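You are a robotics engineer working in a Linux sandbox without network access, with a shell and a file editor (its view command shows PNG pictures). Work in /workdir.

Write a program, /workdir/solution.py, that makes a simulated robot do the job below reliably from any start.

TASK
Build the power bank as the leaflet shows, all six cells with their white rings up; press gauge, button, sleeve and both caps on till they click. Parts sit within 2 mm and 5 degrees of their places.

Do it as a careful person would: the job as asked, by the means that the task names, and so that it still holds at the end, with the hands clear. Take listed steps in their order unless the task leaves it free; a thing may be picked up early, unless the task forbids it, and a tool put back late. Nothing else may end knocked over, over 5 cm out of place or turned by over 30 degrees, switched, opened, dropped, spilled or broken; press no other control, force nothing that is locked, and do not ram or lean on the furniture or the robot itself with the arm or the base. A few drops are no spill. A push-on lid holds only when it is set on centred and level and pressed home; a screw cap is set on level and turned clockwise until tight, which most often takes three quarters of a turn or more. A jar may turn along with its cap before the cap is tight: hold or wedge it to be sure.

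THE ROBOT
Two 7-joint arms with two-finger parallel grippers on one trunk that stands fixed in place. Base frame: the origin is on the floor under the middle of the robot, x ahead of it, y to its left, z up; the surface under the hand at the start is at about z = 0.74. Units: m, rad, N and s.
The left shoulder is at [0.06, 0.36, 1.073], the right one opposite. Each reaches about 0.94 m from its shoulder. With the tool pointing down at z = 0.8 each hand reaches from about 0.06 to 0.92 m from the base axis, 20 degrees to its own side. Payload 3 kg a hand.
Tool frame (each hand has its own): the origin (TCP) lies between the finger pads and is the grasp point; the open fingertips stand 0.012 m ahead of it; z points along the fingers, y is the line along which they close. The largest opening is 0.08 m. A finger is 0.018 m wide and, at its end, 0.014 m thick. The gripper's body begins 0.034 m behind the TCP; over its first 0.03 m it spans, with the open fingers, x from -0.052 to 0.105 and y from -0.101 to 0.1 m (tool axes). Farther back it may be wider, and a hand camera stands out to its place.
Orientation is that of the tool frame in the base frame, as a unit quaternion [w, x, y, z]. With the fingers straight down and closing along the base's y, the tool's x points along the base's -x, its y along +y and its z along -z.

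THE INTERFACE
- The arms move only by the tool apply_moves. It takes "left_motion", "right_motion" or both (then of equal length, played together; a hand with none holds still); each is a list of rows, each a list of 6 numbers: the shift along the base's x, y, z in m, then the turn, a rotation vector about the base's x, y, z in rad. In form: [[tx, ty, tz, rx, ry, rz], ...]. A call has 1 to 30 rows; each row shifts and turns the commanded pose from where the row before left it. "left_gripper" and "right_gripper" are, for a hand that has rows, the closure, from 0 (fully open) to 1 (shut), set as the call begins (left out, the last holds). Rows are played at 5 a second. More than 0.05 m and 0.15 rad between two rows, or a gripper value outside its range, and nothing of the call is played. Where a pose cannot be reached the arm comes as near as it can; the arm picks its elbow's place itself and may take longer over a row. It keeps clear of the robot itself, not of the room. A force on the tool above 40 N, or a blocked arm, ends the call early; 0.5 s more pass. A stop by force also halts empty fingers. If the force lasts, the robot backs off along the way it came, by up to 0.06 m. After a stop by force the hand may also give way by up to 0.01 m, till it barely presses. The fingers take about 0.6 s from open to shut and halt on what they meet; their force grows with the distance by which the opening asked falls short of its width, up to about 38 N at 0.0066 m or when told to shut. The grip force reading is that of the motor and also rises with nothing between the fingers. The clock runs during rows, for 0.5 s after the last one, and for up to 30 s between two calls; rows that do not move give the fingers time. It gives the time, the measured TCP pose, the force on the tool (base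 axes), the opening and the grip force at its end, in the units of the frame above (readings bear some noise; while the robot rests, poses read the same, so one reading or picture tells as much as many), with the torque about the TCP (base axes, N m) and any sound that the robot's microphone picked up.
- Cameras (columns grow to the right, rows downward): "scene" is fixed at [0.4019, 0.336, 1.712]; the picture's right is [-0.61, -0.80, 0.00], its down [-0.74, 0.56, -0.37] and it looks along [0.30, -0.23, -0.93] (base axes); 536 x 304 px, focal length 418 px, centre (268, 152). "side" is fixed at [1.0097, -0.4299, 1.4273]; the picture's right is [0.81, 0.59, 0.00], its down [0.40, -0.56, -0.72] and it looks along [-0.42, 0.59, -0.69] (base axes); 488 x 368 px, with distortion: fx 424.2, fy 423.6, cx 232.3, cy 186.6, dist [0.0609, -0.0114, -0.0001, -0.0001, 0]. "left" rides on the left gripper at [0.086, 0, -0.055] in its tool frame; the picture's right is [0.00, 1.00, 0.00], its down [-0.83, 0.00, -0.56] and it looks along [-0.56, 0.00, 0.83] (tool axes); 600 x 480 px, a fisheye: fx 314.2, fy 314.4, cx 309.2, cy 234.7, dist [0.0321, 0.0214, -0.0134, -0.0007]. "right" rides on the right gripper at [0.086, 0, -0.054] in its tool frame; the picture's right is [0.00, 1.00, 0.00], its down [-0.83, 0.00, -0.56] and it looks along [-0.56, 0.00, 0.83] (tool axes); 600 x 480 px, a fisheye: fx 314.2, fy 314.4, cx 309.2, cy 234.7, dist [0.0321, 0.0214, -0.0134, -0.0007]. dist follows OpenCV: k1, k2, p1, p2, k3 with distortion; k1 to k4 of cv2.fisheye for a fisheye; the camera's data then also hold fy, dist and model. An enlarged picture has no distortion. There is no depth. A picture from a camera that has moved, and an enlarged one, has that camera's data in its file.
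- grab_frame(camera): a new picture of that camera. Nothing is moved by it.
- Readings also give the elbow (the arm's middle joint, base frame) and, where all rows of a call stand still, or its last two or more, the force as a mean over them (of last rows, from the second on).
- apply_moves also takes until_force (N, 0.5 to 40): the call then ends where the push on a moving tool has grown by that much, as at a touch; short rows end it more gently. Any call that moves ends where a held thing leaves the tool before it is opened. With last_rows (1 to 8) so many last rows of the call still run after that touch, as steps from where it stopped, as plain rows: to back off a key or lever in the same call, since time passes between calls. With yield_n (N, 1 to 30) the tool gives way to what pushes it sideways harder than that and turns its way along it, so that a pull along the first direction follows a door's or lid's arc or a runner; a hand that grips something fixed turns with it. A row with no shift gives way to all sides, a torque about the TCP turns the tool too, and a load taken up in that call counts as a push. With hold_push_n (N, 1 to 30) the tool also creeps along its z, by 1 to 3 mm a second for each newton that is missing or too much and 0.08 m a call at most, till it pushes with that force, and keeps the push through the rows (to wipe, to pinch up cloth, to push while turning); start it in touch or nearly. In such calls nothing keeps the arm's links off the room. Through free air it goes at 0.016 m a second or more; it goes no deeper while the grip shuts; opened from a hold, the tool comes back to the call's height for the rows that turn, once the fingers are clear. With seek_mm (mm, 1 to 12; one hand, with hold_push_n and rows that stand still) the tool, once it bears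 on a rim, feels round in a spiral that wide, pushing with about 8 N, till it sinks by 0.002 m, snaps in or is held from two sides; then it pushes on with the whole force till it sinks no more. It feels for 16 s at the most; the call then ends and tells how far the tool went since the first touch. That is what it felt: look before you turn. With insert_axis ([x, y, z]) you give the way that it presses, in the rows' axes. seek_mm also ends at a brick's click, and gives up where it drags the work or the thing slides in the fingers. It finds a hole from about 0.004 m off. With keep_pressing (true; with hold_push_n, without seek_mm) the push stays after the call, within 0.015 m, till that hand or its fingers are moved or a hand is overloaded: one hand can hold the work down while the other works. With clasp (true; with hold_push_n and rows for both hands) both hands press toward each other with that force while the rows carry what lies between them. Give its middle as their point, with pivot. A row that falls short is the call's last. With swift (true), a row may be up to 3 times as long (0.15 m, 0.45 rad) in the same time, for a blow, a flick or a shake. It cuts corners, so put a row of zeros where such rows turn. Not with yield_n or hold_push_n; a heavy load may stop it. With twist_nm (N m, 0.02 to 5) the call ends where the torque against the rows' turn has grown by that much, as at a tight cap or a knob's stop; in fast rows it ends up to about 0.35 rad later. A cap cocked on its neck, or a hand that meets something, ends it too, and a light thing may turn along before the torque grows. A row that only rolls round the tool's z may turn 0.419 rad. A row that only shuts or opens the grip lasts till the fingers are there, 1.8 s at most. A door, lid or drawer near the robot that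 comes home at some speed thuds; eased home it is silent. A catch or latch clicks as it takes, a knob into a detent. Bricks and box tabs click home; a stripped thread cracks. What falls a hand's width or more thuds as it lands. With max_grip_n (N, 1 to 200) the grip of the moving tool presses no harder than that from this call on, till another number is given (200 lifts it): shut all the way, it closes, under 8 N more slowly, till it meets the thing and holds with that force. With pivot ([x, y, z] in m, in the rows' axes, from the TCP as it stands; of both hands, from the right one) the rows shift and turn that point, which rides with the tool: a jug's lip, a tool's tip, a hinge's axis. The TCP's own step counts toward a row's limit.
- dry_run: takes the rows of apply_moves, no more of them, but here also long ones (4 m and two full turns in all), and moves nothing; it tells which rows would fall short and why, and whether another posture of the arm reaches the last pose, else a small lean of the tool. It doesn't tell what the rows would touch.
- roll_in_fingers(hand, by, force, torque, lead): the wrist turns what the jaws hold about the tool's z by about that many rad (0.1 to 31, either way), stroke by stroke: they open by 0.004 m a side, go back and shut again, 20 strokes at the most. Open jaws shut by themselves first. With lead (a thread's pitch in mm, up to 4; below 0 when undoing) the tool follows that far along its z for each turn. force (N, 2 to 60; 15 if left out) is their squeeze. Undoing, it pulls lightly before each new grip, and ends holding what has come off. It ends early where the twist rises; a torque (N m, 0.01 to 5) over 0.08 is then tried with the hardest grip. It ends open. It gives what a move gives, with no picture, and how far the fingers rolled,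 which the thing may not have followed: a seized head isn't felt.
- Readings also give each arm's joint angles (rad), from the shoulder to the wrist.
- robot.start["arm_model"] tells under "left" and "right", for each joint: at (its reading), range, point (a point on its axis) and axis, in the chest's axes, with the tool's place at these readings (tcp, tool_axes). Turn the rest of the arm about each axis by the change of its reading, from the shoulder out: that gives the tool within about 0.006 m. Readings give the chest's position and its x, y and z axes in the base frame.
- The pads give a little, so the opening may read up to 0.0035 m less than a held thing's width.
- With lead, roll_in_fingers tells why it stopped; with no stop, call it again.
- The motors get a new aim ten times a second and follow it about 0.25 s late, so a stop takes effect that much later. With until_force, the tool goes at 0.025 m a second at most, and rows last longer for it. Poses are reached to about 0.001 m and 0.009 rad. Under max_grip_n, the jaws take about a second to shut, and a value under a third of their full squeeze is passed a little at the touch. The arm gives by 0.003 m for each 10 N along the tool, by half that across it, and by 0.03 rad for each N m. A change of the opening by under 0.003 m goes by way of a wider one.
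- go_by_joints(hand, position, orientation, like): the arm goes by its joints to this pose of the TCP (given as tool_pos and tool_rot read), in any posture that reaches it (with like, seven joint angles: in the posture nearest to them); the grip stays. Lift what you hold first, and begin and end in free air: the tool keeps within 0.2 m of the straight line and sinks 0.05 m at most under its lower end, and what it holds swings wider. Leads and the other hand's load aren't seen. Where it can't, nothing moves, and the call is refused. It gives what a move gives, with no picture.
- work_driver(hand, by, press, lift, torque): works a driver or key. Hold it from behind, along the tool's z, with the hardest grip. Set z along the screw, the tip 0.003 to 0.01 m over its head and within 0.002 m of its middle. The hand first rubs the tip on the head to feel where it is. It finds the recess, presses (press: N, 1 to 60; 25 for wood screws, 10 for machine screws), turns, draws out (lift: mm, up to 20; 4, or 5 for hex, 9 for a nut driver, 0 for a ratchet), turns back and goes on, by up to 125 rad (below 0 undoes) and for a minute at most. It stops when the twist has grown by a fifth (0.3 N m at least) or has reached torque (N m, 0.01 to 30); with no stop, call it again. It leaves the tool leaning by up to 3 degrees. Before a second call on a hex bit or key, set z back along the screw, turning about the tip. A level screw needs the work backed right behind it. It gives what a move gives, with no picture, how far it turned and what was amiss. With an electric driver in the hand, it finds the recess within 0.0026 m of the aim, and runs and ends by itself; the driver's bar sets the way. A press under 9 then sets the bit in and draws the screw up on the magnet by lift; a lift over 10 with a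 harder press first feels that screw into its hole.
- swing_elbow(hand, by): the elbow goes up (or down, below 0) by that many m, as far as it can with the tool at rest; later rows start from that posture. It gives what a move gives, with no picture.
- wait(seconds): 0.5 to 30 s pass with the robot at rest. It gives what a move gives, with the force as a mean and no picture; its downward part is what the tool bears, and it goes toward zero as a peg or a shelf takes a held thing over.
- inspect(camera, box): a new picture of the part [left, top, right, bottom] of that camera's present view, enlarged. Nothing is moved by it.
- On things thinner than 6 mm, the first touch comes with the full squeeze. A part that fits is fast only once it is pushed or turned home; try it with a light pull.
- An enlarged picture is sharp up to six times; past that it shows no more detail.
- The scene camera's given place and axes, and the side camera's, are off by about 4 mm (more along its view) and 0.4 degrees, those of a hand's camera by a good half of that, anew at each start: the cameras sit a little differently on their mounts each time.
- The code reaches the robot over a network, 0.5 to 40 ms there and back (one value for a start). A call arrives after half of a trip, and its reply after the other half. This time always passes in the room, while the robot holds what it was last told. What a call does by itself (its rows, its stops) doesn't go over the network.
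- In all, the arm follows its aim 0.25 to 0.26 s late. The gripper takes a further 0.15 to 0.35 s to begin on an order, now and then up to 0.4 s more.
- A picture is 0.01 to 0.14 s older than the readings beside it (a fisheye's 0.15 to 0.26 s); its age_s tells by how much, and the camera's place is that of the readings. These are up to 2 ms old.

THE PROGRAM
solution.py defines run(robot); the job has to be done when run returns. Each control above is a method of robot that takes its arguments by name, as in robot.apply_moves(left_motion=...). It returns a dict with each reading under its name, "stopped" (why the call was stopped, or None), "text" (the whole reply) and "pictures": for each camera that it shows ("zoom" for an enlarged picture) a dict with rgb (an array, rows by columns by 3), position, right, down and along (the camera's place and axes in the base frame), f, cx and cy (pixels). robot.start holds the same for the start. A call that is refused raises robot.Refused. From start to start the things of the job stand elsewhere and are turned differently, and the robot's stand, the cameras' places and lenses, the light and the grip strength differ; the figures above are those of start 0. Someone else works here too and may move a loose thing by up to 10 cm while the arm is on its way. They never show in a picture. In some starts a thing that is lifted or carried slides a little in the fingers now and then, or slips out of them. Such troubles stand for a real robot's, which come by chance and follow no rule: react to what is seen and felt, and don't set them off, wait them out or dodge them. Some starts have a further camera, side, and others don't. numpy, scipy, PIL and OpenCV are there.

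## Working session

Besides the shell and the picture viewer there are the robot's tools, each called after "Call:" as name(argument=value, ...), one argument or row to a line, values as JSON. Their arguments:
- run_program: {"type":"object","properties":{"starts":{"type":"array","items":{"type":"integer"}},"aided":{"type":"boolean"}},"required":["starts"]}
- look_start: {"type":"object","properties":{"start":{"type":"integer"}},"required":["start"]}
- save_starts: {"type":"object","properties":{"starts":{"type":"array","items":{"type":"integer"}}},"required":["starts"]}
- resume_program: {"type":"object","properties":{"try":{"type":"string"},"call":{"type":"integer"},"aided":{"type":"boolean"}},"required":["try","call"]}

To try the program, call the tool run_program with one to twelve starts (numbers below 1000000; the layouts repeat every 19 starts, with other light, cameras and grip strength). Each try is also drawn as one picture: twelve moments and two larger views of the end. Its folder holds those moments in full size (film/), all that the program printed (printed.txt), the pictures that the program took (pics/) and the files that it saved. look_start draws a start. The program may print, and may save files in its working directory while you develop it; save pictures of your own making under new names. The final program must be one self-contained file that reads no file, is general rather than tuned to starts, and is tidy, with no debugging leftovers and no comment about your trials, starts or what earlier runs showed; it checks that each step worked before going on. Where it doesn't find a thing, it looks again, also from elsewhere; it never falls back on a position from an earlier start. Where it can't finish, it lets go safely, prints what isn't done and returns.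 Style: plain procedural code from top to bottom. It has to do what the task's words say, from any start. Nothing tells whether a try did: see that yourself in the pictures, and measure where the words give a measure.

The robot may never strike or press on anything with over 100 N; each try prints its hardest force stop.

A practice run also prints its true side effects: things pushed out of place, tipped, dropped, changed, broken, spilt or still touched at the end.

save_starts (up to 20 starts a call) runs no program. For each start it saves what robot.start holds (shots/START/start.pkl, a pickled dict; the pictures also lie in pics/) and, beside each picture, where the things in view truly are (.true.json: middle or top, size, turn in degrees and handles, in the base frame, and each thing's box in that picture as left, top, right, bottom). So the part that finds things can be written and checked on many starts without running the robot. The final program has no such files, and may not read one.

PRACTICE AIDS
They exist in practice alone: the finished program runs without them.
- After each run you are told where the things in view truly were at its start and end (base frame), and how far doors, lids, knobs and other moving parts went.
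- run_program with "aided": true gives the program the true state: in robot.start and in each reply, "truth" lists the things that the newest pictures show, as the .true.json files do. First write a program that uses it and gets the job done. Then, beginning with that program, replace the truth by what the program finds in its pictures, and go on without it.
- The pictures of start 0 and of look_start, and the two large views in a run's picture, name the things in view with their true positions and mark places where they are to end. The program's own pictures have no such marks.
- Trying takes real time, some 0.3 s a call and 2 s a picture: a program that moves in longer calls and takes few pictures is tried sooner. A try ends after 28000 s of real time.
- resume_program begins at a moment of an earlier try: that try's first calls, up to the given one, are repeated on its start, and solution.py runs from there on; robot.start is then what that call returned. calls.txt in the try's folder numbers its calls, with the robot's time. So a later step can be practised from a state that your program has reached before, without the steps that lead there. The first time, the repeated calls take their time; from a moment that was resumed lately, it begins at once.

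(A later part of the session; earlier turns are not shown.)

Call:
run_program(
  starts=[40,41,43,47,48,49],
  aided=true,
)

```text
start 40: the program ran to its end; ended at 317 s after 221 calls; force stops 0; side effects: none; picture: runs/026_start40/film.png
truly, at the start (base frame, m): case foot middle [0.779, 0.15, 0.745], turned -85.0 degrees; green contact board middle [0.785, 0.255, 0.755], turned -90.0 degrees; grey cell spacer middle [0.785, 0.332, 0.751], turned -90.0 degrees; red cell spacer middle [0.771, 0.42, 0.753], turned -137.0 degrees; round cell middle [0.693, 0.125, 0.772], turned -117.0 degrees; round cell middle [0.616, 0.478, 0.772], turned 15.0 degrees; round cell middle [0.87, 0.287, 0.77], turned -89.0 degrees; round cell middle [0.583, 0.226, 0.777], turned -101.0 degrees; round cell middle [0.795, 0.492, 0.772], turned 33.0 degrees; round cell middle [0.655, 0.334, 0.777], turned -95.0 degrees; yellow contact board middle [0.635, 0.045, 0.755], turned -90.0 degrees; blue power board middle [0.717, 0.229, 0.751], turned -1.0 degrees; charge gauge middle [0.838, -0.106, 0.75], turned 170.0 degrees; orange button middle [0.566, -0.016, 0.745], turned 91.0 degrees; case sleeve middle [0.734, -0.015, 0.785], turned -32.0 degrees; top cap middle [0.704, -0.201, 0.744], turned -78.0 degrees
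truly, at the end (base frame, m): case foot middle [0.642, -0.093, 0.75], turned -15.0 degrees; green contact board middle [0.785, 0.255, 0.755], turned -90.0 degrees; grey cell spacer middle [0.785, 0.332, 0.751], turned -90.0 degrees; red cell spacer middle [0.771, 0.42, 0.753], turned -137.0 degrees; round cell middle [0.693, 0.125, 0.772], turned -117.0 degrees; round cell middle [0.616, 0.478, 0.772], turned 15.0 degrees; round cell middle [0.87, 0.287, 0.77], turned -89.0 degrees; round cell middle [0.583, 0.226, 0.777], turned -101.0 degrees; round cell middle [0.795, 0.492, 0.772], turned 33.0 degrees; round cell middle [0.655, 0.334, 0.777], turned -95.0 degrees; yellow contact board middle [0.636, 0.045, 0.755], turned -90.0 degrees; blue power board middle [0.717, 0.229, 0.751], turned -1.0 degrees; charge gauge middle [0.839, -0.106, 0.75], turned 171.0 degrees; orange button middle [0.566, -0.016, 0.745], turned 91.0 degrees; case sleeve middle [0.642, -0.093, 0.789], turned -15.0 degrees; top cap middle [0.642, -0.093, 0.829], turned 165.0 degrees

start 41: the program ran to its end; ended at 324 s after 236 calls; force stops 0; side effects: none; picture: runs/026_start41/film.png
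truly, at the start (base frame, m): case foot middle [0.797, 0.149, 0.745], turned -100.0 degrees; green contact board middle [0.785, 0.255, 0.755], turned -90.0 degrees; grey cell spacer middle [0.762, 0.465, 0.749], turned -174.0 degrees; red cell spacer middle [0.585, 0.481, 0.751], turned -146.0 degrees; round cell middle [0.684, 0.154, 0.772], turned -135.0 degrees; round cell middle [0.557, 0.239, 0.772], turned 45.0 degrees; round cell middle [0.883, 0.452, 0.772], turned -125.0 degrees; round cell middle [0.606, 0.198, 0.772], turned -43.0 degrees; round cell middle [0.553, 0.34, 0.772], turned -92.0 degrees; round cell middle [0.707, 0.495, 0.772], turned -25.0 degrees; yellow contact board middle [0.635, 0.045, 0.755], turned -90.0 degrees; blue power board middle [0.788, -0.124, 0.76], turned 125.0 degrees; charge gauge middle [0.724, -0.155, 0.748], turned 47.0 degrees; orange button middle [0.55, -0.044, 0.745], turned 123.0 degrees; case sleeve middle [0.612, 0.128, 0.78], turned 176.0 degrees; top cap middle [0.62, -0.111, 0.749], turned 125.0 degrees
truly, at the end (base frame, m): case foot middle [0.734, -0.045, 0.75], turned -118.0 degrees; green contact board middle [0.785, 0.255, 0.755], turned -90.0 degrees; grey cell spacer middle [0.762, 0.465, 0.749], turned -174.0 degrees; red cell spacer middle [0.585, 0.481, 0.751], turned -146.0 degrees; round cell middle [0.684, 0.154, 0.772], turned -135.0 degrees; round cell middle [0.557, 0.239, 0.772], turned 45.0 degrees; round cell middle [0.883, 0.452, 0.772], turned -125.0 degrees; round cell middle [0.606, 0.198, 0.772], turned -43.0 degrees; round cell middle [0.553, 0.34, 0.772], turned -92.0 degrees; round cell middle [0.707, 0.495, 0.772], turned -25.0 degrees; yellow contact board middle [0.635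, 0.045, 0.755], turned -90.0 degrees; blue power board middle [0.791, -0.124, 0.759], turned 126.0 degrees; charge gauge middle [0.724, -0.155, 0.748], turned 46.0 degrees; orange button middle [0.55, -0.044, 0.745], turned 123.0 degrees; case sleeve middle [0.734, -0.045, 0.789], turned 62.0 degrees; top cap middle [0.734, -0.045, 0.829], turned -118.0 degrees

start 43: the program ran to its end; ended at 379 s after 251 calls; force stops 0; side effects: none; picture: runs/026_start43/film.png
truly, at the start (base frame, m): case foot middle [0.684, 0.165, 0.745], turned -75.0 degrees; green contact board middle [0.785, 0.255, 0.755], turned -90.0 degrees; grey cell spacer middle [0.754, 0.349, 0.751], turned 39.0 degrees; red cell spacer middle [0.845, 0.41, 0.752], turned 0.0 degrees; round cell middle [0.808, 0.116, 0.772], turned 37.0 degrees; round cell middle [0.64, 0.265, 0.777], turned 51.0 degrees; round cell middle [0.606, 0.164, 0.772], turned -166.0 degrees; round cell middle [0.72, 0.25, 0.777], turned -23.0 degrees; round cell middle [0.794, 0.175, 0.772], turned -61.0 degrees; round cell middle [0.73, 0.473, 0.772], turned -17.0 degrees; yellow contact board middle [0.636, 0.045, 0.755], turned -90.0 degrees; blue power board middle [0.582, 0.068, 0.756], turned -130.0 degrees; charge gauge middle [0.692, 0.105, 0.745], turned 166.0 degrees; orange button middle [0.596, -0.2, 0.745], turned 11.0 degrees; case sleeve middle [0.787, -0.176, 0.783], turned 86.0 degrees; top cap middle [0.765, -0.035, 0.749], turned -123.0 degrees
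truly, at the end (base frame, m): case foot middle [0.617, 0.156, 0.745], turned 60.0 degrees; green contact board middle [0.785, 0.255, 0.755], turned -90.0 degrees; grey cell spacer middle [0.754, 0.349, 0.751], turned 39.0 degrees; red cell spacer middle [0.845, 0.41, 0.752], turned 0.0 degrees; round cell middle [0.808, 0.116, 0.772], turned 37.0 degrees; round cell middle [0.64, 0.265, 0.777], turned 51.0 degrees; round cell middle [0.621, -0.09, 0.777], turned -177.0 degrees; round cell middle [0.72, 0.25, 0.777], turned -23.0 degrees; round cell middle [0.794, 0.175, 0.772], turned -61.0 degrees; round cell middle [0.73, 0.473, 0.772], turned -17.0 degrees; yellow contact board middle [0.636, 0.045, 0.755], turned -90.0 degrees; blue power board middle [0.582, 0.068, 0.756], turned -130.0 degrees; charge gauge middle [0.692, 0.105, 0.745], turned 166.0 degrees; orange button middle [0.596, -0.2, 0.745], turned 11.0 degrees; case sleeve middle [0.617, 0.156, 0.784], turned 60.0 degrees; top cap middle [0.617, 0.156, 0.824], turned -120.0 degrees

start 47: the program ran to its end; ended at 443 s after 334 calls; force stops 0; side effects: none; picture: runs/026_start47/film.png
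truly, at the start (base frame, m): case foot middle [0.78, 0.176, 0.745], turned -103.0 degrees; green contact board middle [0.79, 0.27, 0.755], turned -92.0 degrees; grey cell spacer middle [0.773, 0.327, 0.751], turned 86.0 degrees; red cell spacer middle [0.853, 0.431, 0.753], turned -152.0 degrees; round cell middle [0.673, 0.182, 0.772], turned 94.0 degrees; round cell middle [0.552, 0.349, 0.772], turned -22.0 degrees; round cell middle [0.779, 0.424, 0.777], turned 79.0 degrees; round cell middle [0.675, 0.134, 0.772], turned -129.0 degrees; round cell middle [0.713, 0.5, 0.772], turned 6.0 degrees; round cell middle [0.601, 0.186, 0.772], turned 75.0 degrees; yellow contact board middle [0.635, 0.045, 0.755], turned -90.0 degrees; blue power board middle [0.577, -0.163, 0.749], turned 50.0 degrees; charge gauge middle [0.884, -0.116, 0.745], turned 49.0 degrees; orange button middle [0.699, 0.001, 0.75], turned -45.0 degrees; case sleeve middle [0.734, -0.089, 0.785], turned -134.0 degrees; top cap middle [0.754, 0.069, 0.749], turned -2.0 degrees
truly, at the end (base frame, m): case foot middle [0.798, 0.157, 0.745], turned 46.0 degrees; green contact board middle [0.79, 0.27, 0.755], turned -92.0 degrees; grey cell spacer middle [0.773, 0.327, 0.751], turned 86.0 degrees; red cell spacer middle [0.853, 0.431, 0.753], turned -152.0 degrees; round cell middle [0.673, 0.182, 0.772], turned 94.0 degrees; round cell middle [0.552, 0.349, 0.772], turned -22.0 degrees; round cell middle [0.779, 0.424, 0.777], turned 79.0 degrees; round cell middle [0.675, 0.134, 0.772], turned -129.0 degrees; round cell middle [0.713, 0.5, 0.772], turned 6.0 degrees; round cell middle [0.601, 0.186, 0.772], turned 75.0 degrees; yellow contact board middle [0.635, 0.045, 0.755], turned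 -90.0 degrees; blue power board middle [0.577, -0.163, 0.749], turned 50.0 degrees; charge gauge middle [0.884, -0.116, 0.745], turned 49.0 degrees; orange button middle [0.699, 0.001, 0.75], turned -45.0 degrees; case sleeve middle [0.798, 0.157, 0.784], turned -134.0 degrees; top cap middle [0.798, 0.157, 0.824], turned -134.0 degrees

start 48: the program ran to its end; ended at 285 s after 231 calls; force stops 0; side effects: pb lid is still touched; picture: runs/026_start48/film.png
truly, at the start (base frame, m): case foot middle [0.782, 0.205, 0.745], turned -18.0 degrees; green contact board middle [0.785, 0.305, 0.755], turned -90.0 degrees; grey cell spacer middle [0.823, 0.386, 0.751], turned -2.0 degrees; red cell spacer middle [0.688, 0.551, 0.748], turned -113.0 degrees; round cell middle [0.944, 0.486, 0.772], turned 178.0 degrees; round cell middle [0.622, 0.505, 0.772], turned -130.0 degrees; round cell middle [0.571, 0.52, 0.772], turned 135.0 degrees; round cell middle [0.627, 0.188, 0.772], turned 128.0 degrees; round cell middle [0.583, 0.428, 0.777], turned -19.0 degrees; round cell middle [0.642, 0.289, 0.777], turned 163.0 degrees; yellow contact board middle [0.635, 0.095, 0.755], turned -90.0 degrees; blue power board middle [0.604, -0.131, 0.749], turned -50.0 degrees; charge gauge middle [0.691, 0.198, 0.745], turned 81.0 degrees; orange button middle [0.648, -0.119, 0.745], turned 113.0 degrees; case sleeve middle [0.804, 0.062, 0.785], turned 50.0 degrees; top cap middle [0.73, -0.128, 0.746], turned 9.0 degrees
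truly, at the end (base frame, m): case foot middle [0.702, -0.034, 0.751], turned -120.0 degrees; green contact board middle [0.785, 0.305, 0.755], turned -90.0 degrees; grey cell spacer middle [0.823, 0.386, 0.751], turned -2.0 degrees; red cell spacer middle [0.688, 0.551, 0.748], turned -113.0 degrees; round cell middle [0.944, 0.486, 0.772], turned 178.0 degrees; round cell middle [0.622, 0.505, 0.772], turned -130.0 degrees; round cell middle [0.571, 0.52, 0.772], turned 135.0 degrees; round cell middle [0.627, 0.188, 0.772], turned 128.0 degrees; round cell middle [0.583, 0.428, 0.777], turned -19.0 degrees; round cell middle [0.642, 0.289, 0.777], turned 163.0 degrees; yellow contact board middle [0.636, 0.095, 0.755], turned -90.0 degrees; blue power board middle [0.605, -0.131, 0.749], turned -50.0 degrees; charge gauge middle [0.691, 0.198, 0.745], turned 81.0 degrees; orange button middle [0.648, -0.119, 0.745], turned 113.0 degrees; case sleeve middle [0.701, -0.034, 0.79], turned 60.0 degrees; top cap middle [0.701, -0.035, 0.83], turned 60.0 degrees

start 49: the program ran to its end; ended at 413 s after 302 calls; force stops 0; side effects: none; picture: runs/026_start49/film.png
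truly, at the start (base frame, m): case foot middle [0.71, 0.161, 0.745], turned 49.0 degrees; green contact board middle [0.784, 0.269, 0.755], turned -91.0 degrees; grey cell spacer middle [0.6, 0.465, 0.75], turned -29.0 degrees; red cell spacer middle [0.831, 0.426, 0.753], turned -112.0 degrees; round cell middle [0.693, 0.457, 0.777], turned 60.0 degrees; round cell middle [0.55, 0.297, 0.772], turned 177.0 degrees; round cell middle [0.646, 0.361, 0.777], turned -115.0 degrees; round cell middle [0.794, 0.52, 0.772], turned 87.0 degrees; round cell middle [0.678, 0.246, 0.777], turned -104.0 degrees; round cell middle [0.753, 0.368, 0.777], turned 118.0 degrees; yellow contact board middle [0.635, 0.045, 0.755], turned -90.0 degrees; blue power board middle [0.611, 0.199, 0.749], turned -148.0 degrees; charge gauge middle [0.753, -0.194, 0.745], turned -45.0 degrees; orange button middle [0.759, -0.135, 0.75], turned -108.0 degrees; case sleeve middle [0.756, -0.059, 0.785], turned -76.0 degrees; top cap middle [0.78, 0.04, 0.749], turned -90.0 degrees
truly, at the end (base frame, m): case foot middle [0.7, 0.142, 0.745], turned 60.0 degrees; green contact board middle [0.784, 0.269, 0.755], turned -91.0 degrees; grey cell spacer middle [0.6, 0.465, 0.75], turned -29.0 degrees; red cell spacer middle [0.831, 0.426, 0.753], turned -112.0 degrees; round cell middle [0.693, 0.457, 0.777], turned 60.0 degrees; round cell middle [0.55, 0.297, 0.772], turned 177.0 degrees; round cell middle [0.646, 0.361, 0.777], turned -115.0 degrees; round cell middle [0.794, 0.52, 0.772], turned 87.0 degrees; round cell middle [0.678, 0.246, 0.777], turned -104.0 degrees; round cell middle [0.753, 0.368, 0.777], turned 118.0 degrees; yellow contact board middle [0.635, 0.045, 0.755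], turned -90.0 degrees; blue power board middle [0.611, 0.199, 0.749], turned -148.0 degrees; charge gauge middle [0.753, -0.194, 0.745], turned -45.0 degrees; orange button middle [0.759, -0.135, 0.75], turned -108.0 degrees; case sleeve middle [0.7, 0.142, 0.784], turned -120.0 degrees; top cap middle [0.7, 0.142, 0.824], turned -120.0 degrees
```

```bash
cd /workdir; for s in 40 41 43 47 48 49; do sed 's/foot //; s/eeve //; s/  */ /g; s/([-0-9.]*,[-0-9.]*;[-0-9.]*,[-0-9.]*)//g' runs/026_start$s/x.txt; echo; done
```

```text
 62 start 40 sleeve-0.0
 63 slon 745-755/0 eeve 749-829/0 cap 740-747/0 
 87 cap set, clicks 0 745-755/0 749-829/0 cap 827-834/0 
 87 cap-sl180.0
 91 first 1.2/1 **SNAP** 1.2/1 **SNAP** up => 2
 105 overload 1.2/1 0.7/16 **POP** up => 1
 112 regrip (12, 0, 66) grip 11 -0.3/0 **POP** push -0.3/0 **POP** open => 0
 115 cap 1.3/0 **SNAP, SNAP** 1.3/0 **SNAP, SNAP** up => 2
 116 end 745-755/0 749-829/0 cap 827-834/0 
 131 overload 1.0/1 0.7/16 **POP** up => 1
 137 regrip (200, 0, 66) grip 23 0.7/-0 **SNAP** push 0.7/-0 **SNAP** open => 2
 138 end 745-755/0 749-829/0 cap 827-834/0 
 148 overload 1.1/0 0.8/12 **POP** up => 1
 154 regrip (12, 0, 55) grip 11 -0.1/-0 **SNAP** push -0.1/-0 **SNAP** open => 2
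 155 end 745-755/0 749-829/0 cap 827-834/0 
 165 overload 1.2/0 0.9/11 **POP** up => 1
 170 regrip (200, 0, 55) grip 24 1.0/3 **SNAP** push 1.0/3 **SNAP** open => 2
 171 end 745-755/0 749-829/0 cap 827-834/0 
 197 overload 1.1/0 0.5/32 up **POP** => 1
 208 regrip (12, 0, 66) grip 11 0.4/-0 push -0.6/4 **SNAP, POP** open => 1
 220 cap 1.2/1 -0.3/10 **SNAP** up => 2
 221 end 745-755/0 749-829/0 cap 826-833/0 

 70 start 41 sleeve-180.0
 71 slon 745-755/0 eeve 749-829/0 cap 745-752/0 
 96 cap set, clicks 0 745-755/0 749-829/0 cap 827-834/0 
 96 cap-sl180.0
 109 first 0.7/1 -0.3/10 **SNAP** up => 2
 121 overload -0.1/0 -0.4/11 **POP** up => 1
 134 regrip (200, 0, 66) grip 25 0.3/-1 push 0.3/9 **SNAP** open => 2
 135 end 745-755/0 749-829/0 cap 826-833/0 
 147 overload 0.0/0 -0.3/10 **POP** up => 1
 154 regrip (12, 0, 55) grip 12 -0.3/-0 **SNAP** push -0.3/-0 **SNAP** open => 2
 155 end 745-755/0 749-829/0 cap 826-833/0 
 165 overload -0.1/0 -0.2/8 **POP** up => 1
 171 regrip (200, 0, 55) grip 25 -0.4/0 **SNAP** push -0.4/0 **SNAP** open => 2
 172 end 745-755/0 749-829/0 cap 826-833/0 
 193 overload 0.3/-0 -0.9/23 **POP** up => 1
 200 regrip (12, 0, 66) grip 12 -0.4/0 **POP** push -0.4/0 **POP** open **SNAP** => 1
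 207 cap 0.8/0 -0.1/3 **SNAP** up => 2
 208 end 745-755/0 749-829/0 cap 825-833/0 
 236 overload -0.2/0 -0.7/30 up => 2

 80 start 43 sleeve-0.0
 81 slon 740-750/0 eeve 744-824/0 cap 745-752/0 
 105 cap set, clicks 0 740-750/0 744-824/0 cap 822-829/0 
 105 cap-sl180.0
 118 first 1.4/0 -0.4/10 **SNAP, POP** up => 1
 124 regrip (200, 0, 55) grip 41 -0.4/0 **SNAP** push -0.4/0 **SNAP** open => 2
 125 end 740-750/0 744-824/0 cap 821-828/0 
 153 overload 0.2/1 -0.8/29 **POP** up => 1
 165 regrip (12, 0, 66) grip 11 -0.6/1 push -2.1/4 **SNAP** open => 2
 166 end 740-750/0 744-824/0 cap 821-828/0 
 174 overload -0.0/0 -0.4/8 **POP** up => 1
 188 regrip (200, 0, 66) grip 41 -0.0/3 push 0.1/10 open => 1
 204 cap 1.1/0 -0.5/16 up => 1
 210 regrip (200, 0, 66) grip 41 -0.2/3 **SNAP** push -0.2/3 **SNAP** open => 2
 211 end 740-750/0 744-824/0 cap 821-828/0 
 219 overload 0.2/1 -0.1/7 **POP** up => 1
 224 regrip (12, 0, 55) grip 12 -0.3/1 **SNAP** push -0.3/1 **SNAP** open => 2
 225 end 740-750/0 744-824/0 cap 821-828/0 
 244 overload -0.0/-1 -0.5/18 **POP** up => 1
 250 regrip (200, 0, 55) grip 41 -0.2/0 **SNAP** push -0.2/0 **SNAP** open => 2
 251 end 740-750/0 744-824/0 cap 821-828/0 

 82 start 47 sleeve-180.0
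 83 slon 740-750/0 eeve 744-824/0 cap 745-752/0 
 108 cap set, clicks 0 740-750/0 744-824/0 cap 822-829/0 
 108 cap-sl0.0
 121 first 1.2/1 -0.1/10 **SNAP** up => 2
 151 overload 0.2/-0 -0.5/32 up **POP** => 1
 162 regrip (200, 0, 55) grip 20 -0.1/0 push -1.2/1 **SNAP** open => 2
 163 end 740-750/0 744-824/0 cap 821-828/0 
 190 overload 0.1/2 -0.6/27 **POP** up => 1
 200 regrip (12, 0, 66) grip 12 -0.1/0 push -1.1/4 **SNAP** open => 2
 201 end 740-750/0 744-824/0 cap 821-828/0 
 231 overload 0.3/0 -0.7/31 up **POP** => 1
 246 regrip (200, 0, 66) grip 20 0.1/-1 push -0.5/9 open => 1
 264 cap 1.3/1 -0.4/16 up => 1
 281 regrip (200, 0, 66) grip 20 0.0/0 lift 2.4/-1 push -1.4/6 **SNAP** open => 2
 282 end 740-750/0 744-824/0 cap 821-828/0 
 294 overload 0.0/0 -0.2/11 **POP** up => 1
 303 regrip (12, 0, 55) grip 12 -0.9/-0 push -2.4/4 **SNAP** open => 2
 304 end 740-750/0 744-824/0 cap 821-828/0 
 320 overload 0.0/0 -0.4/15 **POP** up => 1
 333 regrip (200, 0, 55) grip 20 -0.3/2 push -1.0/7 **SNAP** open => 2
 334 end 740-750/0 744-824/0 cap 821-828/0 

 69 start 48 sleeve-180.0
 70 slon 745-755/0 eeve 749-829/0 cap 740-753/4 
 98 cap set, clicks 0 745-755/0 749-829/0 cap 827-834/0 
 98 cap-sl0.0
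 109 first 1.4/1 -0.2/9 **SNAP, POP** up => 1
 115 regrip (12, 0, 66) grip 12 -0.5/-1 **SNAP, POP** push -0.5/-1 **SNAP, POP** open **SNAP** => 2
 116 end 745-755/0 749-829/0 cap 825-833/0 
 144 overload 0.0/1 -0.7/31 up => 2
 173 overload -0.1/1 -0.9/30 up => 2
 202 overload 0.1/0 -0.9/32 up => 2
 231 overload -0.3/0 -0.8/31 up => 2

 87 start 49 sleeve-180.0
 88 slon 740-750/0 eeve 744-824/0 cap 745-752/0 
 117 cap set, clicks 0 740-750/0 744-824/0 cap 821-832/3 
 117 cap-sl0.0
 138 first 2.5/0 0.7/22 up => 1
 155 regrip (200, 0, 66) grip 39 -0.2/0 push -0.2/10 open => 1
 171 cap 2.4/1 1.1/15 up => 1
 192 regrip (200, 0, 66) grip 39 -0.5/3 lift 1.1/-1 push -1.0/11 open => 1
 195 cap 1.1/-0 **SNAP** 1.1/-0 **SNAP** up => 2
 196 end 740-750/0 744-824/0 cap 822-829/0 
 209 overload 1.3/-0 0.7/14 **POP** up => 1
 215 regrip (12, 0, 55) grip 10 -0.5/-0 push -0.5/4 **SNAP** open => 2
 216 end 740-750/0 744-824/0 cap 822-829/0 
 227 overload 1.3/1 0.8/11 **POP** up => 1
 234 regrip (200, 0, 55) grip 39 -0.1/0 **SNAP** push -0.1/0 **SNAP** open => 2
 235 end 740-750/0 744-824/0 cap 822-829/0 
 244 overload 1.0/1 0.9/10 **POP** up => 1
 250 regrip (12, 0, 66) grip 11 -0.5/0 **POP** push -0.5/0 **POP** open => 0
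 255 cap 1.1/0 1.0/4 **SNAP** up => 1
 272 regrip (12, 0, 66) grip 11 -0.3/0 lift 1.5/-1 push -0.9/9 open => 1
 282 cap 1.1/0 0.2/10 **SNAP** up => 2
 283 end 740-750/0 744-824/0 cap 821-828/0 
 295 overload 0.0/1 -0.4/13 **POP** up => 1
 301 regrip (200, 0, 66) grip 39 -0.1/-0 **SNAP** push -0.1/-0 **SNAP** open => 2
 302 end 740-750/0 744-824/0 cap 821-828/0 
```

```bash
cd /workdir && ls && wc -l src/* && cat build.sh && cat src/p7*.py
```

```text
__pycache__
build.sh
dev
pics
runs
shots
solution.py
src
start0
   101 src/p1_geometry.py
   203 src/p2_shapes.py
   248 src/p3_arms.py
   251 src/p4_fit.py
   398 src/p5_find.py
   330 src/p6_plan.py
   320 src/p7_act.py
   156 src/p8_run.py
  2007 total
#!/bin/sh
cd /workdir; cat src/p*.py "$@" > solution.py; python3 -m py_compile solution.py
# ---------------------------------------------------------------- moving things

def things_at_rest():
    return without(STATE["things"], STATE["held"] and STATE["held"]["thing"])


def carried_points(hand, opening):
    """Points on the gripper and on what it holds, each with the room that it needs on the way."""
    gap, held = float(reading(hand, "finger_gap")), STATE["held"]
    points = gripper_points(min(gap, opening or gap), abs(gap - (opening or gap)) / 2)[:, :3]
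    if held:
        points = np.vstack([points, out_of(held["grip"], held["thing"]["shape"]["cloud"])])
    return np.c_[points, np.full(len(points), 14 * MM)]


def shortfall(hand, frames, opening=None):
    """How much higher each of these tool poses has to be for the arm, with what it holds, to pass over everything."""
    maps = obstacles(things_at_rest())
    return -np.minimum(headroom(maps[PASSING], frames, carried_points(hand, opening)), wrist_room(hand, frames, maps))


def travel(hand, goal, opening=None):
    """Goes to a pose, no higher than is needed to pass over everything; with a load it goes slowly and keeps low."""
    start, loaded = STATE["aim"][hand], bool(STATE["held"])
    frames = np.array([start] + between(hand, start, goal, 0.02, 0.12))
    if loaded:
        frames[:, 2, 3] = min(start[2, 3], goal[2, 3])
    needed = maximum_filter1d(frames[:, 2, 3] + shortfall(hand, frames, opening), 5)
    needed = np.minimum(np.maximum.accumulate(needed), np.maximum.accumulate(needed[::-1])[::-1])
    frames[:, 2, 3] = np.maximum(frames[:, 2, 3], needed)
    if loaded and start[2, 3] > frames[0, 2, 3]:
        frames[:4, 2, 3] = np.maximum(frames[:4, 2, 3], start[2, 3] - 0.02 * np.arange(len(frames[:4])))
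    if frames[0, 2, 3] > start[2, 3] + MM:
        move(hand, [[frames[0]]], 0.025)
    descends = frames[-1, 2, 3] > goal[2, 3] + MM
    across = list(frames[1:] if loaded else frames[:0:-2][::-1])
    move(hand, [across] if descends and loaded else [across, [goal]], 0.03 if loaded else 0.045, opening)
    if descends and loaded:
        move(hand, [[goal]], 5 * MM, until_force=6)


def go_home(hand):
    """Takes an arm back to its waiting place, and into its usual posture."""
    if not is_at(hand, HOME[hand], 0.02, 0.2):
        try:
            travel(hand, HOME[hand])
        except Trouble:
            play(hand, [[0, 0, 0.02, 0, 0, 0]] * int(max(1.0 - tool(hand)[2, 3], 0.02) / 0.02))
    if is_wound(hand) or not is_at(hand, HOME[hand], 0.02, 0.2):
        unwind(hand)


def use(hand):
    """Sends the other arm out of the way, and brings this one into its usual posture if it is far from that."""
    go_home(other(hand))
    if is_wound(hand):
        go_home(hand)
    STATE["hand"] = hand


def viewpoint(hand, thing, rotations, slants):
    """The first tool pose in easy reach from which the camera sees the thing at one of these slants, or None."""
    frames = np.array([pose(middle(thing) + rotation @ ((0.135 + 1.2 * thing["shape"]["radius"]) * np.array(
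        [np.sin(slant), 0, -np.cos(slant)]) - STATE["mount"][hand][:3, 3]), rotation) for rotation in rotations for slant in slants])
    rises = np.maximum(shortfall(hand, frames), 0)
    frames[:, 2, 3] += rises
    return next(iter(frames[(rises < 0.1) & (strain(hand, frames) < 1)]), None)


def go_over(hand, thing, frame, opening=None):
    """Goes where the camera looks down on the thing, with the tool turned as in that pose."""
    goal = viewpoint(hand, thing, [frame[:3, :3]], (0.2, 0.3, 0.4, 0.5, 0.1))
    travel(hand, shifted(frame, 0.07 * UP) if goal is None else goal, opening)


def grip_frame(plan):
    return plan["thing"]["pose"] @ plan["spin"] @ plan["grip"]["tool"]


def examine(hand, thing):
    """Looks closely at a thing, from where the hand is and if need be from the side, and corrects its pose."""
    things, views, before = STATE["things"], [look(hand, [thing], 14 * MM)], middle(thing)
    score = locate(thing, views, (7, 4, 2, 1), things, NEAR)
    if not thing["flat"] or tilt_of(thing["pose"]) > 0.1 or score < 0.5 or thing["name"] == "dust cap":
        lean, yaw = tool_angles(hand, tool(hand))
        aside = viewpoint(hand, thing, [turn(lean) @ yawed(yaw + twist) @ DOWN for twist in (1.3, -1.3, 0.7, -0.7)], (0.55, 0.7))
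        if aside is not None:
            travel(hand, aside)
            views.append(look(hand, [thing], 14 * MM))
        score = locate(thing, views, (7, 4, 2, 1), things)
    if thing["shape"]["radius"] < 0.02 and (score < 0.6 or not thing["flat"]):
        place = np.r_[middle(thing)[:2], 0]
        floor = heights_at(ground([each for each in things if "tray" in each["name"]]), place)
        choose_pose(thing, [shifted(resting(thing["name"], yawed(yaw) @ turn(np.radians([*rest, 0])), floor)["pose"], place)
                            for rest in KINDS[thing["name"]][3] for yaw in np.arange(12) * np.pi / 6], views, (5, 2.5, 1), things)
        score = locate(thing, views, (2, 1), things)
    tell_sides(thing, views, (2, 1), things)
    if score < 0.3:
        STATE["unsure"] = True
        STATE["mistakes"].append((thing["name"], before))
        raise Trouble(f"the {thing['name']} is not where it was")
    thing["views"] = views


def examine_anyhow(thing):
    """Looks closely at a thing with the nearer hand, turned in any way that suits the arm."""
    hand = min(HANDS, key=lambda each: norm(middle(thing) - SHOULDER[each]))
    use(hand)
    out = unit((middle(thing) - SHOULDER[hand]) * [1, 1, 0])
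    goal = viewpoint(hand, thing, [turn(np.cross(out, UP) * lean) @ yawed(np.arctan2(out[1], out[0]) + twist) @ DOWN
                                   for lean in (0, 0.3, 0.6) for twist in (0, -0.7, 0.7)], (0.3, 0.5))
    if goal is None:
        raise Trouble(f"the {thing['name']} is out of reach")
    travel(hand, goal)
    examine(hand, thing)


def approach_way(frame):
    """The most upright direction along which open fingers leave a grip."""
    return unit(UP - frame[:3, 1] * frame[2, 1])


def take(plan):
    """Grips the thing of a plan and lifts it a little."""
    hand, thing, width = plan["hand"], plan["thing"], plan["grip"]["width"]
    frame = grip_frame(plan)
    hover = max(cloud(thing)[:, 2].max() - frame[2, 3] + 22 * MM, 10 * MM)
    travel(hand, shifted(frame, hover * approach_way(frame)), opening_for(width, plan["margin"]))
    views, close = thing.pop("views"), look(hand, [thing])
    locate(thing, views + [close], (3, 1.5, 0.8), STATE["things"], NEAR)
    if refine([thing], [close], (1.5, 0.8), STATE["things"], STEADY) < 0.25:
        STATE["unsure"] = True
        raise Trouble(f"the {thing['name']} has moved")
    frame = grip_frame(plan)
    thin = thing["name"] in ("green", "yellow") or headroom(ground(without(STATE["things"], thing)), frame[None],
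                                                            gripper_points(width, 0))[0] < 0.8 * MM
    move(hand, [[shifted(frame, hover * approach_way(frame))], [shifted(frame, MM * UP)]], 5 * MM, until_force=6)
    settle(hand, frame, 0.7 * MM, (0.3 if thin else 0.6) * MM)
    send(hand, [STILL] * 5, opening=0)
    gap = float(reading(hand, "finger_gap"))
    if not max(width - 4.5 * MM, MM) < gap < np.ptp(into(frame, cloud(thing))[:, 1]) + 2 * MM:
        send(hand, [STILL] * 4, opening=opening_for(width, plan["margin"]))
        STATE["unsure"] = True
        raise Trouble(f"the fingers missed the {thing['name']}")
    off = inverse(tool(hand)) @ frame
    grip = pose(off[:3, 3] * [1, 0, 1], turn(rotvec(off[:3, :3]) * [0, 1, 0])) @ inverse(plan["grip"]["tool"])
    STATE["held"] = {"hand": hand, "thing": thing, "grip": grip, "width": max(width, gap), "up": frame[2, :3]}
    move(hand, [[shifted(STATE["aim"][hand], 12 * MM * UP)]], 6 * MM)


def check_grip(view, radii):
    """Finds how the held thing sits in the fingers: as it did, unless the view clearly shows that it has slid."""
    held, frame = STATE["held"], view["tool"]
    kept, slid = [dict(held["thing"], pose=frame @ held["grip"]) for _ in range(2)]
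    others, slack = things_at_rest(), IN_GRIP * np.repeat([1, min(1, kept["shape"]["radius"] / 0.04) ** 2], 3)
    kept_score = refine([kept], [view], radii, others, slack, frame[:3, :3])
    slid_score = refine([slid], [view], (7, 4, *radii), others, SLID, frame[:3, :3], tries=150)
    has_slid = kept_score < 0.8 * slid_score and (slid_score - kept_score) * np.sqrt(slid["marks"]) > 2.2
    held["thing"]["pose"] = (slid if has_slid else kept)["pose"]
    held["grip"] = inverse(frame) @ held["thing"]["pose"]


def let_go(hand, margin):
    """Opens the fingers by that margin and draws them back."""
    held, STATE["held"] = STATE["held"], None
    send(hand, [STILL] * 5, opening=opening_for(held["width"], margin))
    frame = tool(hand)
    rise = max(cloud(held["thing"])[:, 2].max() - frame[2, 3] + 22 * MM, 10 * MM)
    move(hand, [[shifted(frame, rise * approach_way(frame))]], 0.01)


def set_down(goal, margin):
    """Sets the held thing down in that pose on the table."""
    held = STATE["held"]
    hand, thing = held["hand"], held["thing"]
    travel(hand, shifted(goal @ inverse(held["grip"]), 0.02 * UP))
    check_grip(look(hand, [thing], 10 * MM), (2, 1, 0.5))
    frame = goal @ inverse(held["grip"])
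    move(hand, [[shifted(frame, 0.02 * UP)], [shifted(frame, 4 * MM * UP)]], 4 * MM, until_force=4)
    lower(hand, 7 * MM, 2.5)
    if tool(hand)[2, 3] > frame[2, 3] + 2.5 * MM:
        STATE["mistakes"].append(("place", goal[:3, 3]))
        raise Trouble(f"something is in the way of the {thing['name']}")
    thing["pose"] = shifted(goal, (tool(hand) - frame)[:3, 3] * [1, 1, 0])
    let_go(hand, margin)
    thing["pose"] = settled(thing, thing["pose"])["pose"]


# ---------------------------------------------------------------- putting parts together

def fit_stack(names, views, radii, slack):
    """Fits the named members of the stack to the views; the others move along."""
    group = [thing for thing in STATE["stack"] if names is None or thing["name"] in names]
    before = group[0]["pose"]
    score = refine(group, views, radii, STATE["things"], slack, tries=80)
    for thing in without(STATE["stack"], *group):
        thing["pose"] = group[0]["pose"] @ inverse(before) @ thing["pose"]
    return score


def aim(step, plan):
    """Brings the held part close over its seat, looks at both, and gives the tool's pose with the part seated."""
    hand, thing, held, base = plan["hand"], plan["thing"], STATE["held"], member(step["base"])
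    go_over(hand, base, base["pose"] @ plan["seat"] @ inverse(held["grip"]))
    check_grip(look(hand, [thing], 10 * MM), (2, 1, 0.5, 0.3))
    slid = held["grip"] @ plan["grip"]["tool"]
    if norm(slid[:3, 3]) > step["leeway"] or norm(rotvec(slid[:3, :3])) > 0.2:
        raise Trouble(f"the {thing['name']} has slid in the fingers")
    if fit_stack(None, [look(hand, STATE["stack"], 10 * MM)], (7, 4, 2, 1), LEVEL) < 0.3:
        STATE["unsure"] = True
        raise Trouble("the power bank is not where it was")
    seated = base["pose"] @ plan["seat"] @ inverse(held["grip"])
    travel(hand, shifted(seated, (step["clear"] + 7 * MM) * UP))
    for height in sorted({step["clear"], step["mouth"]}, reverse=True):
        move(hand, [[shifted(seated, (height + 7 * MM) * UP)]], 5 * MM, until_force=5)
        view = look(hand, [thing, *[each for each in STATE["stack"] if each["name"] in step["guides"]]])
        check_grip(view, (1.5, 0.7, 0.3))
        fit_stack(step["guides"], [view], (2, 1.2, 0.7, 0.3), STEADY)
        seated = base["pose"] @ plan["seat"] @ inverse(held["grip"])
    return seated


def feel_in(step, hand, seated):
    """Touches down at one likely spot after another till the part sinks into its seat."""
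    spots, clicks, left = grid(np.arange(-30, 31), np.arange(-30, 31)) * 0.1 * MM, STATE["clicks"], step["mouth"]
    belief = np.exp(-0.5 * (norm(spots) / (0.6 * MM)) ** 2) + 0.01 * np.exp(-norm(spots) / MM)
    for _ in range(22):
        spot = spots[np.argmax(cv2.GaussianBlur(belief.reshape(61, 61), (0, 0), 4))]
        start, top = STATE["aim"][hand], shifted(seated, [*spot, min(left, step["mouth"]) + 2 * MM])
        send(hand, rows_through(start, [shifted(start, max(top[2, 3] - start[2, 3], 0) * UP), top, top]))
        lower(hand, tool(hand)[2, 3] - seated[2, 3] + 1.7 * MM - step["rest"], 4)
        left = tool(hand)[2, 3] - seated[2, 3]
        if STATE["clicks"] == clicks and left < step["mouth"] - 0.8 * MM and (step["clicks"] or left > step["rest"] + 0.8 * MM):
            bear_down(hand, step["push"], seated[2, 3] + step["rest"])
            left = tool(hand)[2, 3] - seated[2, 3]
        if STATE["clicks"] > clicks or left < min(step["rest"] + 1.3 * MM, step["mouth"] - 0.8 * MM):
            return
        belief *= 1 - 0.8 * np.exp(-0.5 * (norm(spots - (tool(hand) - seated)[:2, 3]) / (0.35 * MM)) ** 2)
    move(hand, [[shifted(seated, (step["clear"] + 7 * MM) * UP)]], 5 * MM)
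    raise Trouble(f"the {step['name']} doesn't go in")


def over_part(hand, goal, tips, yaws):
    """The tool pose nearest to the present one with the fingertips at that height (mm) over a part's seat."""
    frames = [goal @ upright_grip(0, 0, tips, yaw, 0)["tool"] for yaw in yaws]
    return max(frames, key=lambda frame: frame[:3, 0] @ tool(hand)[:3, 0] + 3 * (strain(hand, frame) < 1))


def press_home(hand, thing, goal, force):
    """Presses on the middle of a part with the fingertips, up to that force or till it clicks."""
    frame = over_part(hand, goal, thing["shape"]["height"] / MM, (0, 180) if thing["name"] == "top cap" else (90, 270))
    travel(hand, shifted(frame, 0.015 * UP), 0.035 if thing["name"] in ("grey", "red", "blue", "sleeve") else 0.0)
    if lower(hand, 0.018, 3, 1.5 * MM) and tool(hand)[2, 3] < frame[2, 3] + 7 * MM:
        bear_down(hand, force)
    move(hand, [[shifted(frame, 0.02 * UP)]], 0.01)


def square_up(hand, thing, goal, height):
    """Closes the fingers, just over the foot's rim, on a board that has caught on it, one way and then the other."""
    for yaws, half in zip(((90, 270), (0, 180)), thing["shape"]["half"]):
        frame = over_part(hand, goal, height / MM + 0.4, yaws)
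        travel(hand, shifted(frame, 0.012 * UP), 2 * half + 10 * MM)
        move(hand, [[shifted(frame, MM * UP)]], 4 * MM, until_force=4)
        settle(hand, frame, 0.25 * MM, 0.25 * MM)
        send(hand, [STILL] * 5, opening=2 * half - 1.5 * MM)
        send(hand, [STILL] * 5, opening=2 * half + 10 * MM)
        move(hand, [[shifted(frame, 0.015 * UP)]], 0.01)


def sits_right(step, plan):
    """Looks at a part from two places and tells whether it sits in its seat."""
    hand, thing, base = plan["hand"], plan["thing"], member(step["base"])
    views = [look(hand, [thing, base])]
    go_over(hand, thing, tool(hand), None if reading(hand, "finger_gap") > 5 * MM else 0.04)
    views.append(look(hand, [thing, base]))
    thing["pose"] = base["pose"] @ plan["seat"]
    STATE["stack"].append(thing)
    fit_stack(None, views, (3, 1.5, 0.8), (1.5 * MM, 1.5 * MM, *LEVEL[2:5], 0.03))
    STATE["stack"].pop()
    goal, free = thing["pose"], dict(thing)
    seated_score = refine([thing], views, (1.5, 0.8, 0.6), STATE["things"], STEADY)
    free_score = refine([free], views, (7, 4, 1.5, 0.8, 0.6), without(STATE["things"], thing), ASKEW, tries=150)
    rise = np.max(corners(free)[:, 2] - corners(thing)[:, 2])
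    if seated_score > 0.2 and (seated_score > 0.8 * free_score or (rise < 1.8 * MM and norm(middle(free) - middle(thing)) < 2 * MM)):
        return True
    thing["pose"] = free["pose"] if free_score > 0.2 else goal
    return False


def insert(step, plan):
    """Puts the held part into its seat, presses it home if it has to click, and checks it."""
    hand, thing = plan["hand"], plan["thing"]
    joined = [each for each in STATE["stack"] if each["step"].get("clicks")]
    seated, wanted = aim(step, plan), len(joined) + step["clicks"]
    if step["rest"] < step["mouth"]:
        feel_in(step, hand, seated)
    else:
        seated[2, 3] = corners(member(step["base"]))[:, 2].max() + 12.6 * MM
        move(hand, [[shifted(seated, MM * UP)]], 3 * MM, until_force=4)
        settle(hand, seated, 0.25 * MM, 0.45 * MM)
    let_go(hand, TIGHT if thing["name"] == "cell" else ROOMY)
    for attempt in range(3):
        goal = member(step["base"])["pose"] @ plan["seat"]
        if attempt and step["rest"] >= step["mouth"]:
            square_up(hand, thing, goal, step["mouth"])
        elif attempt or STATE["clicks"] < wanted:
            press_home(hand, thing, goal, (15 if step["clicks"] else 7) + 3 * attempt)
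        for each in joined[:-3:-1] if attempt else []:
            if STATE["clicks"] < wanted:
                press_home(hand, each, each["pose"], 15 + 3 * attempt)
        right, clicked = sits_right(step, plan), step["clicks"] and STATE["clicks"] >= wanted
        if right and (clicked or not step["clicks"]) or attempt == 2 and (right or clicked):
            if STATE["clicks"] < wanted:
                print(f"The {thing['name']} is pressed home, but a click is missing.")
            STATE["clicks"] = wanted
            thing.update(step=step, pose=thing["pose"] if right else member(step["base"])["pose"] @ plan["seat"])
            STATE["stack"].append(thing)
            return
    raise Trouble(f"the {thing['name']} doesn't sit right")
```

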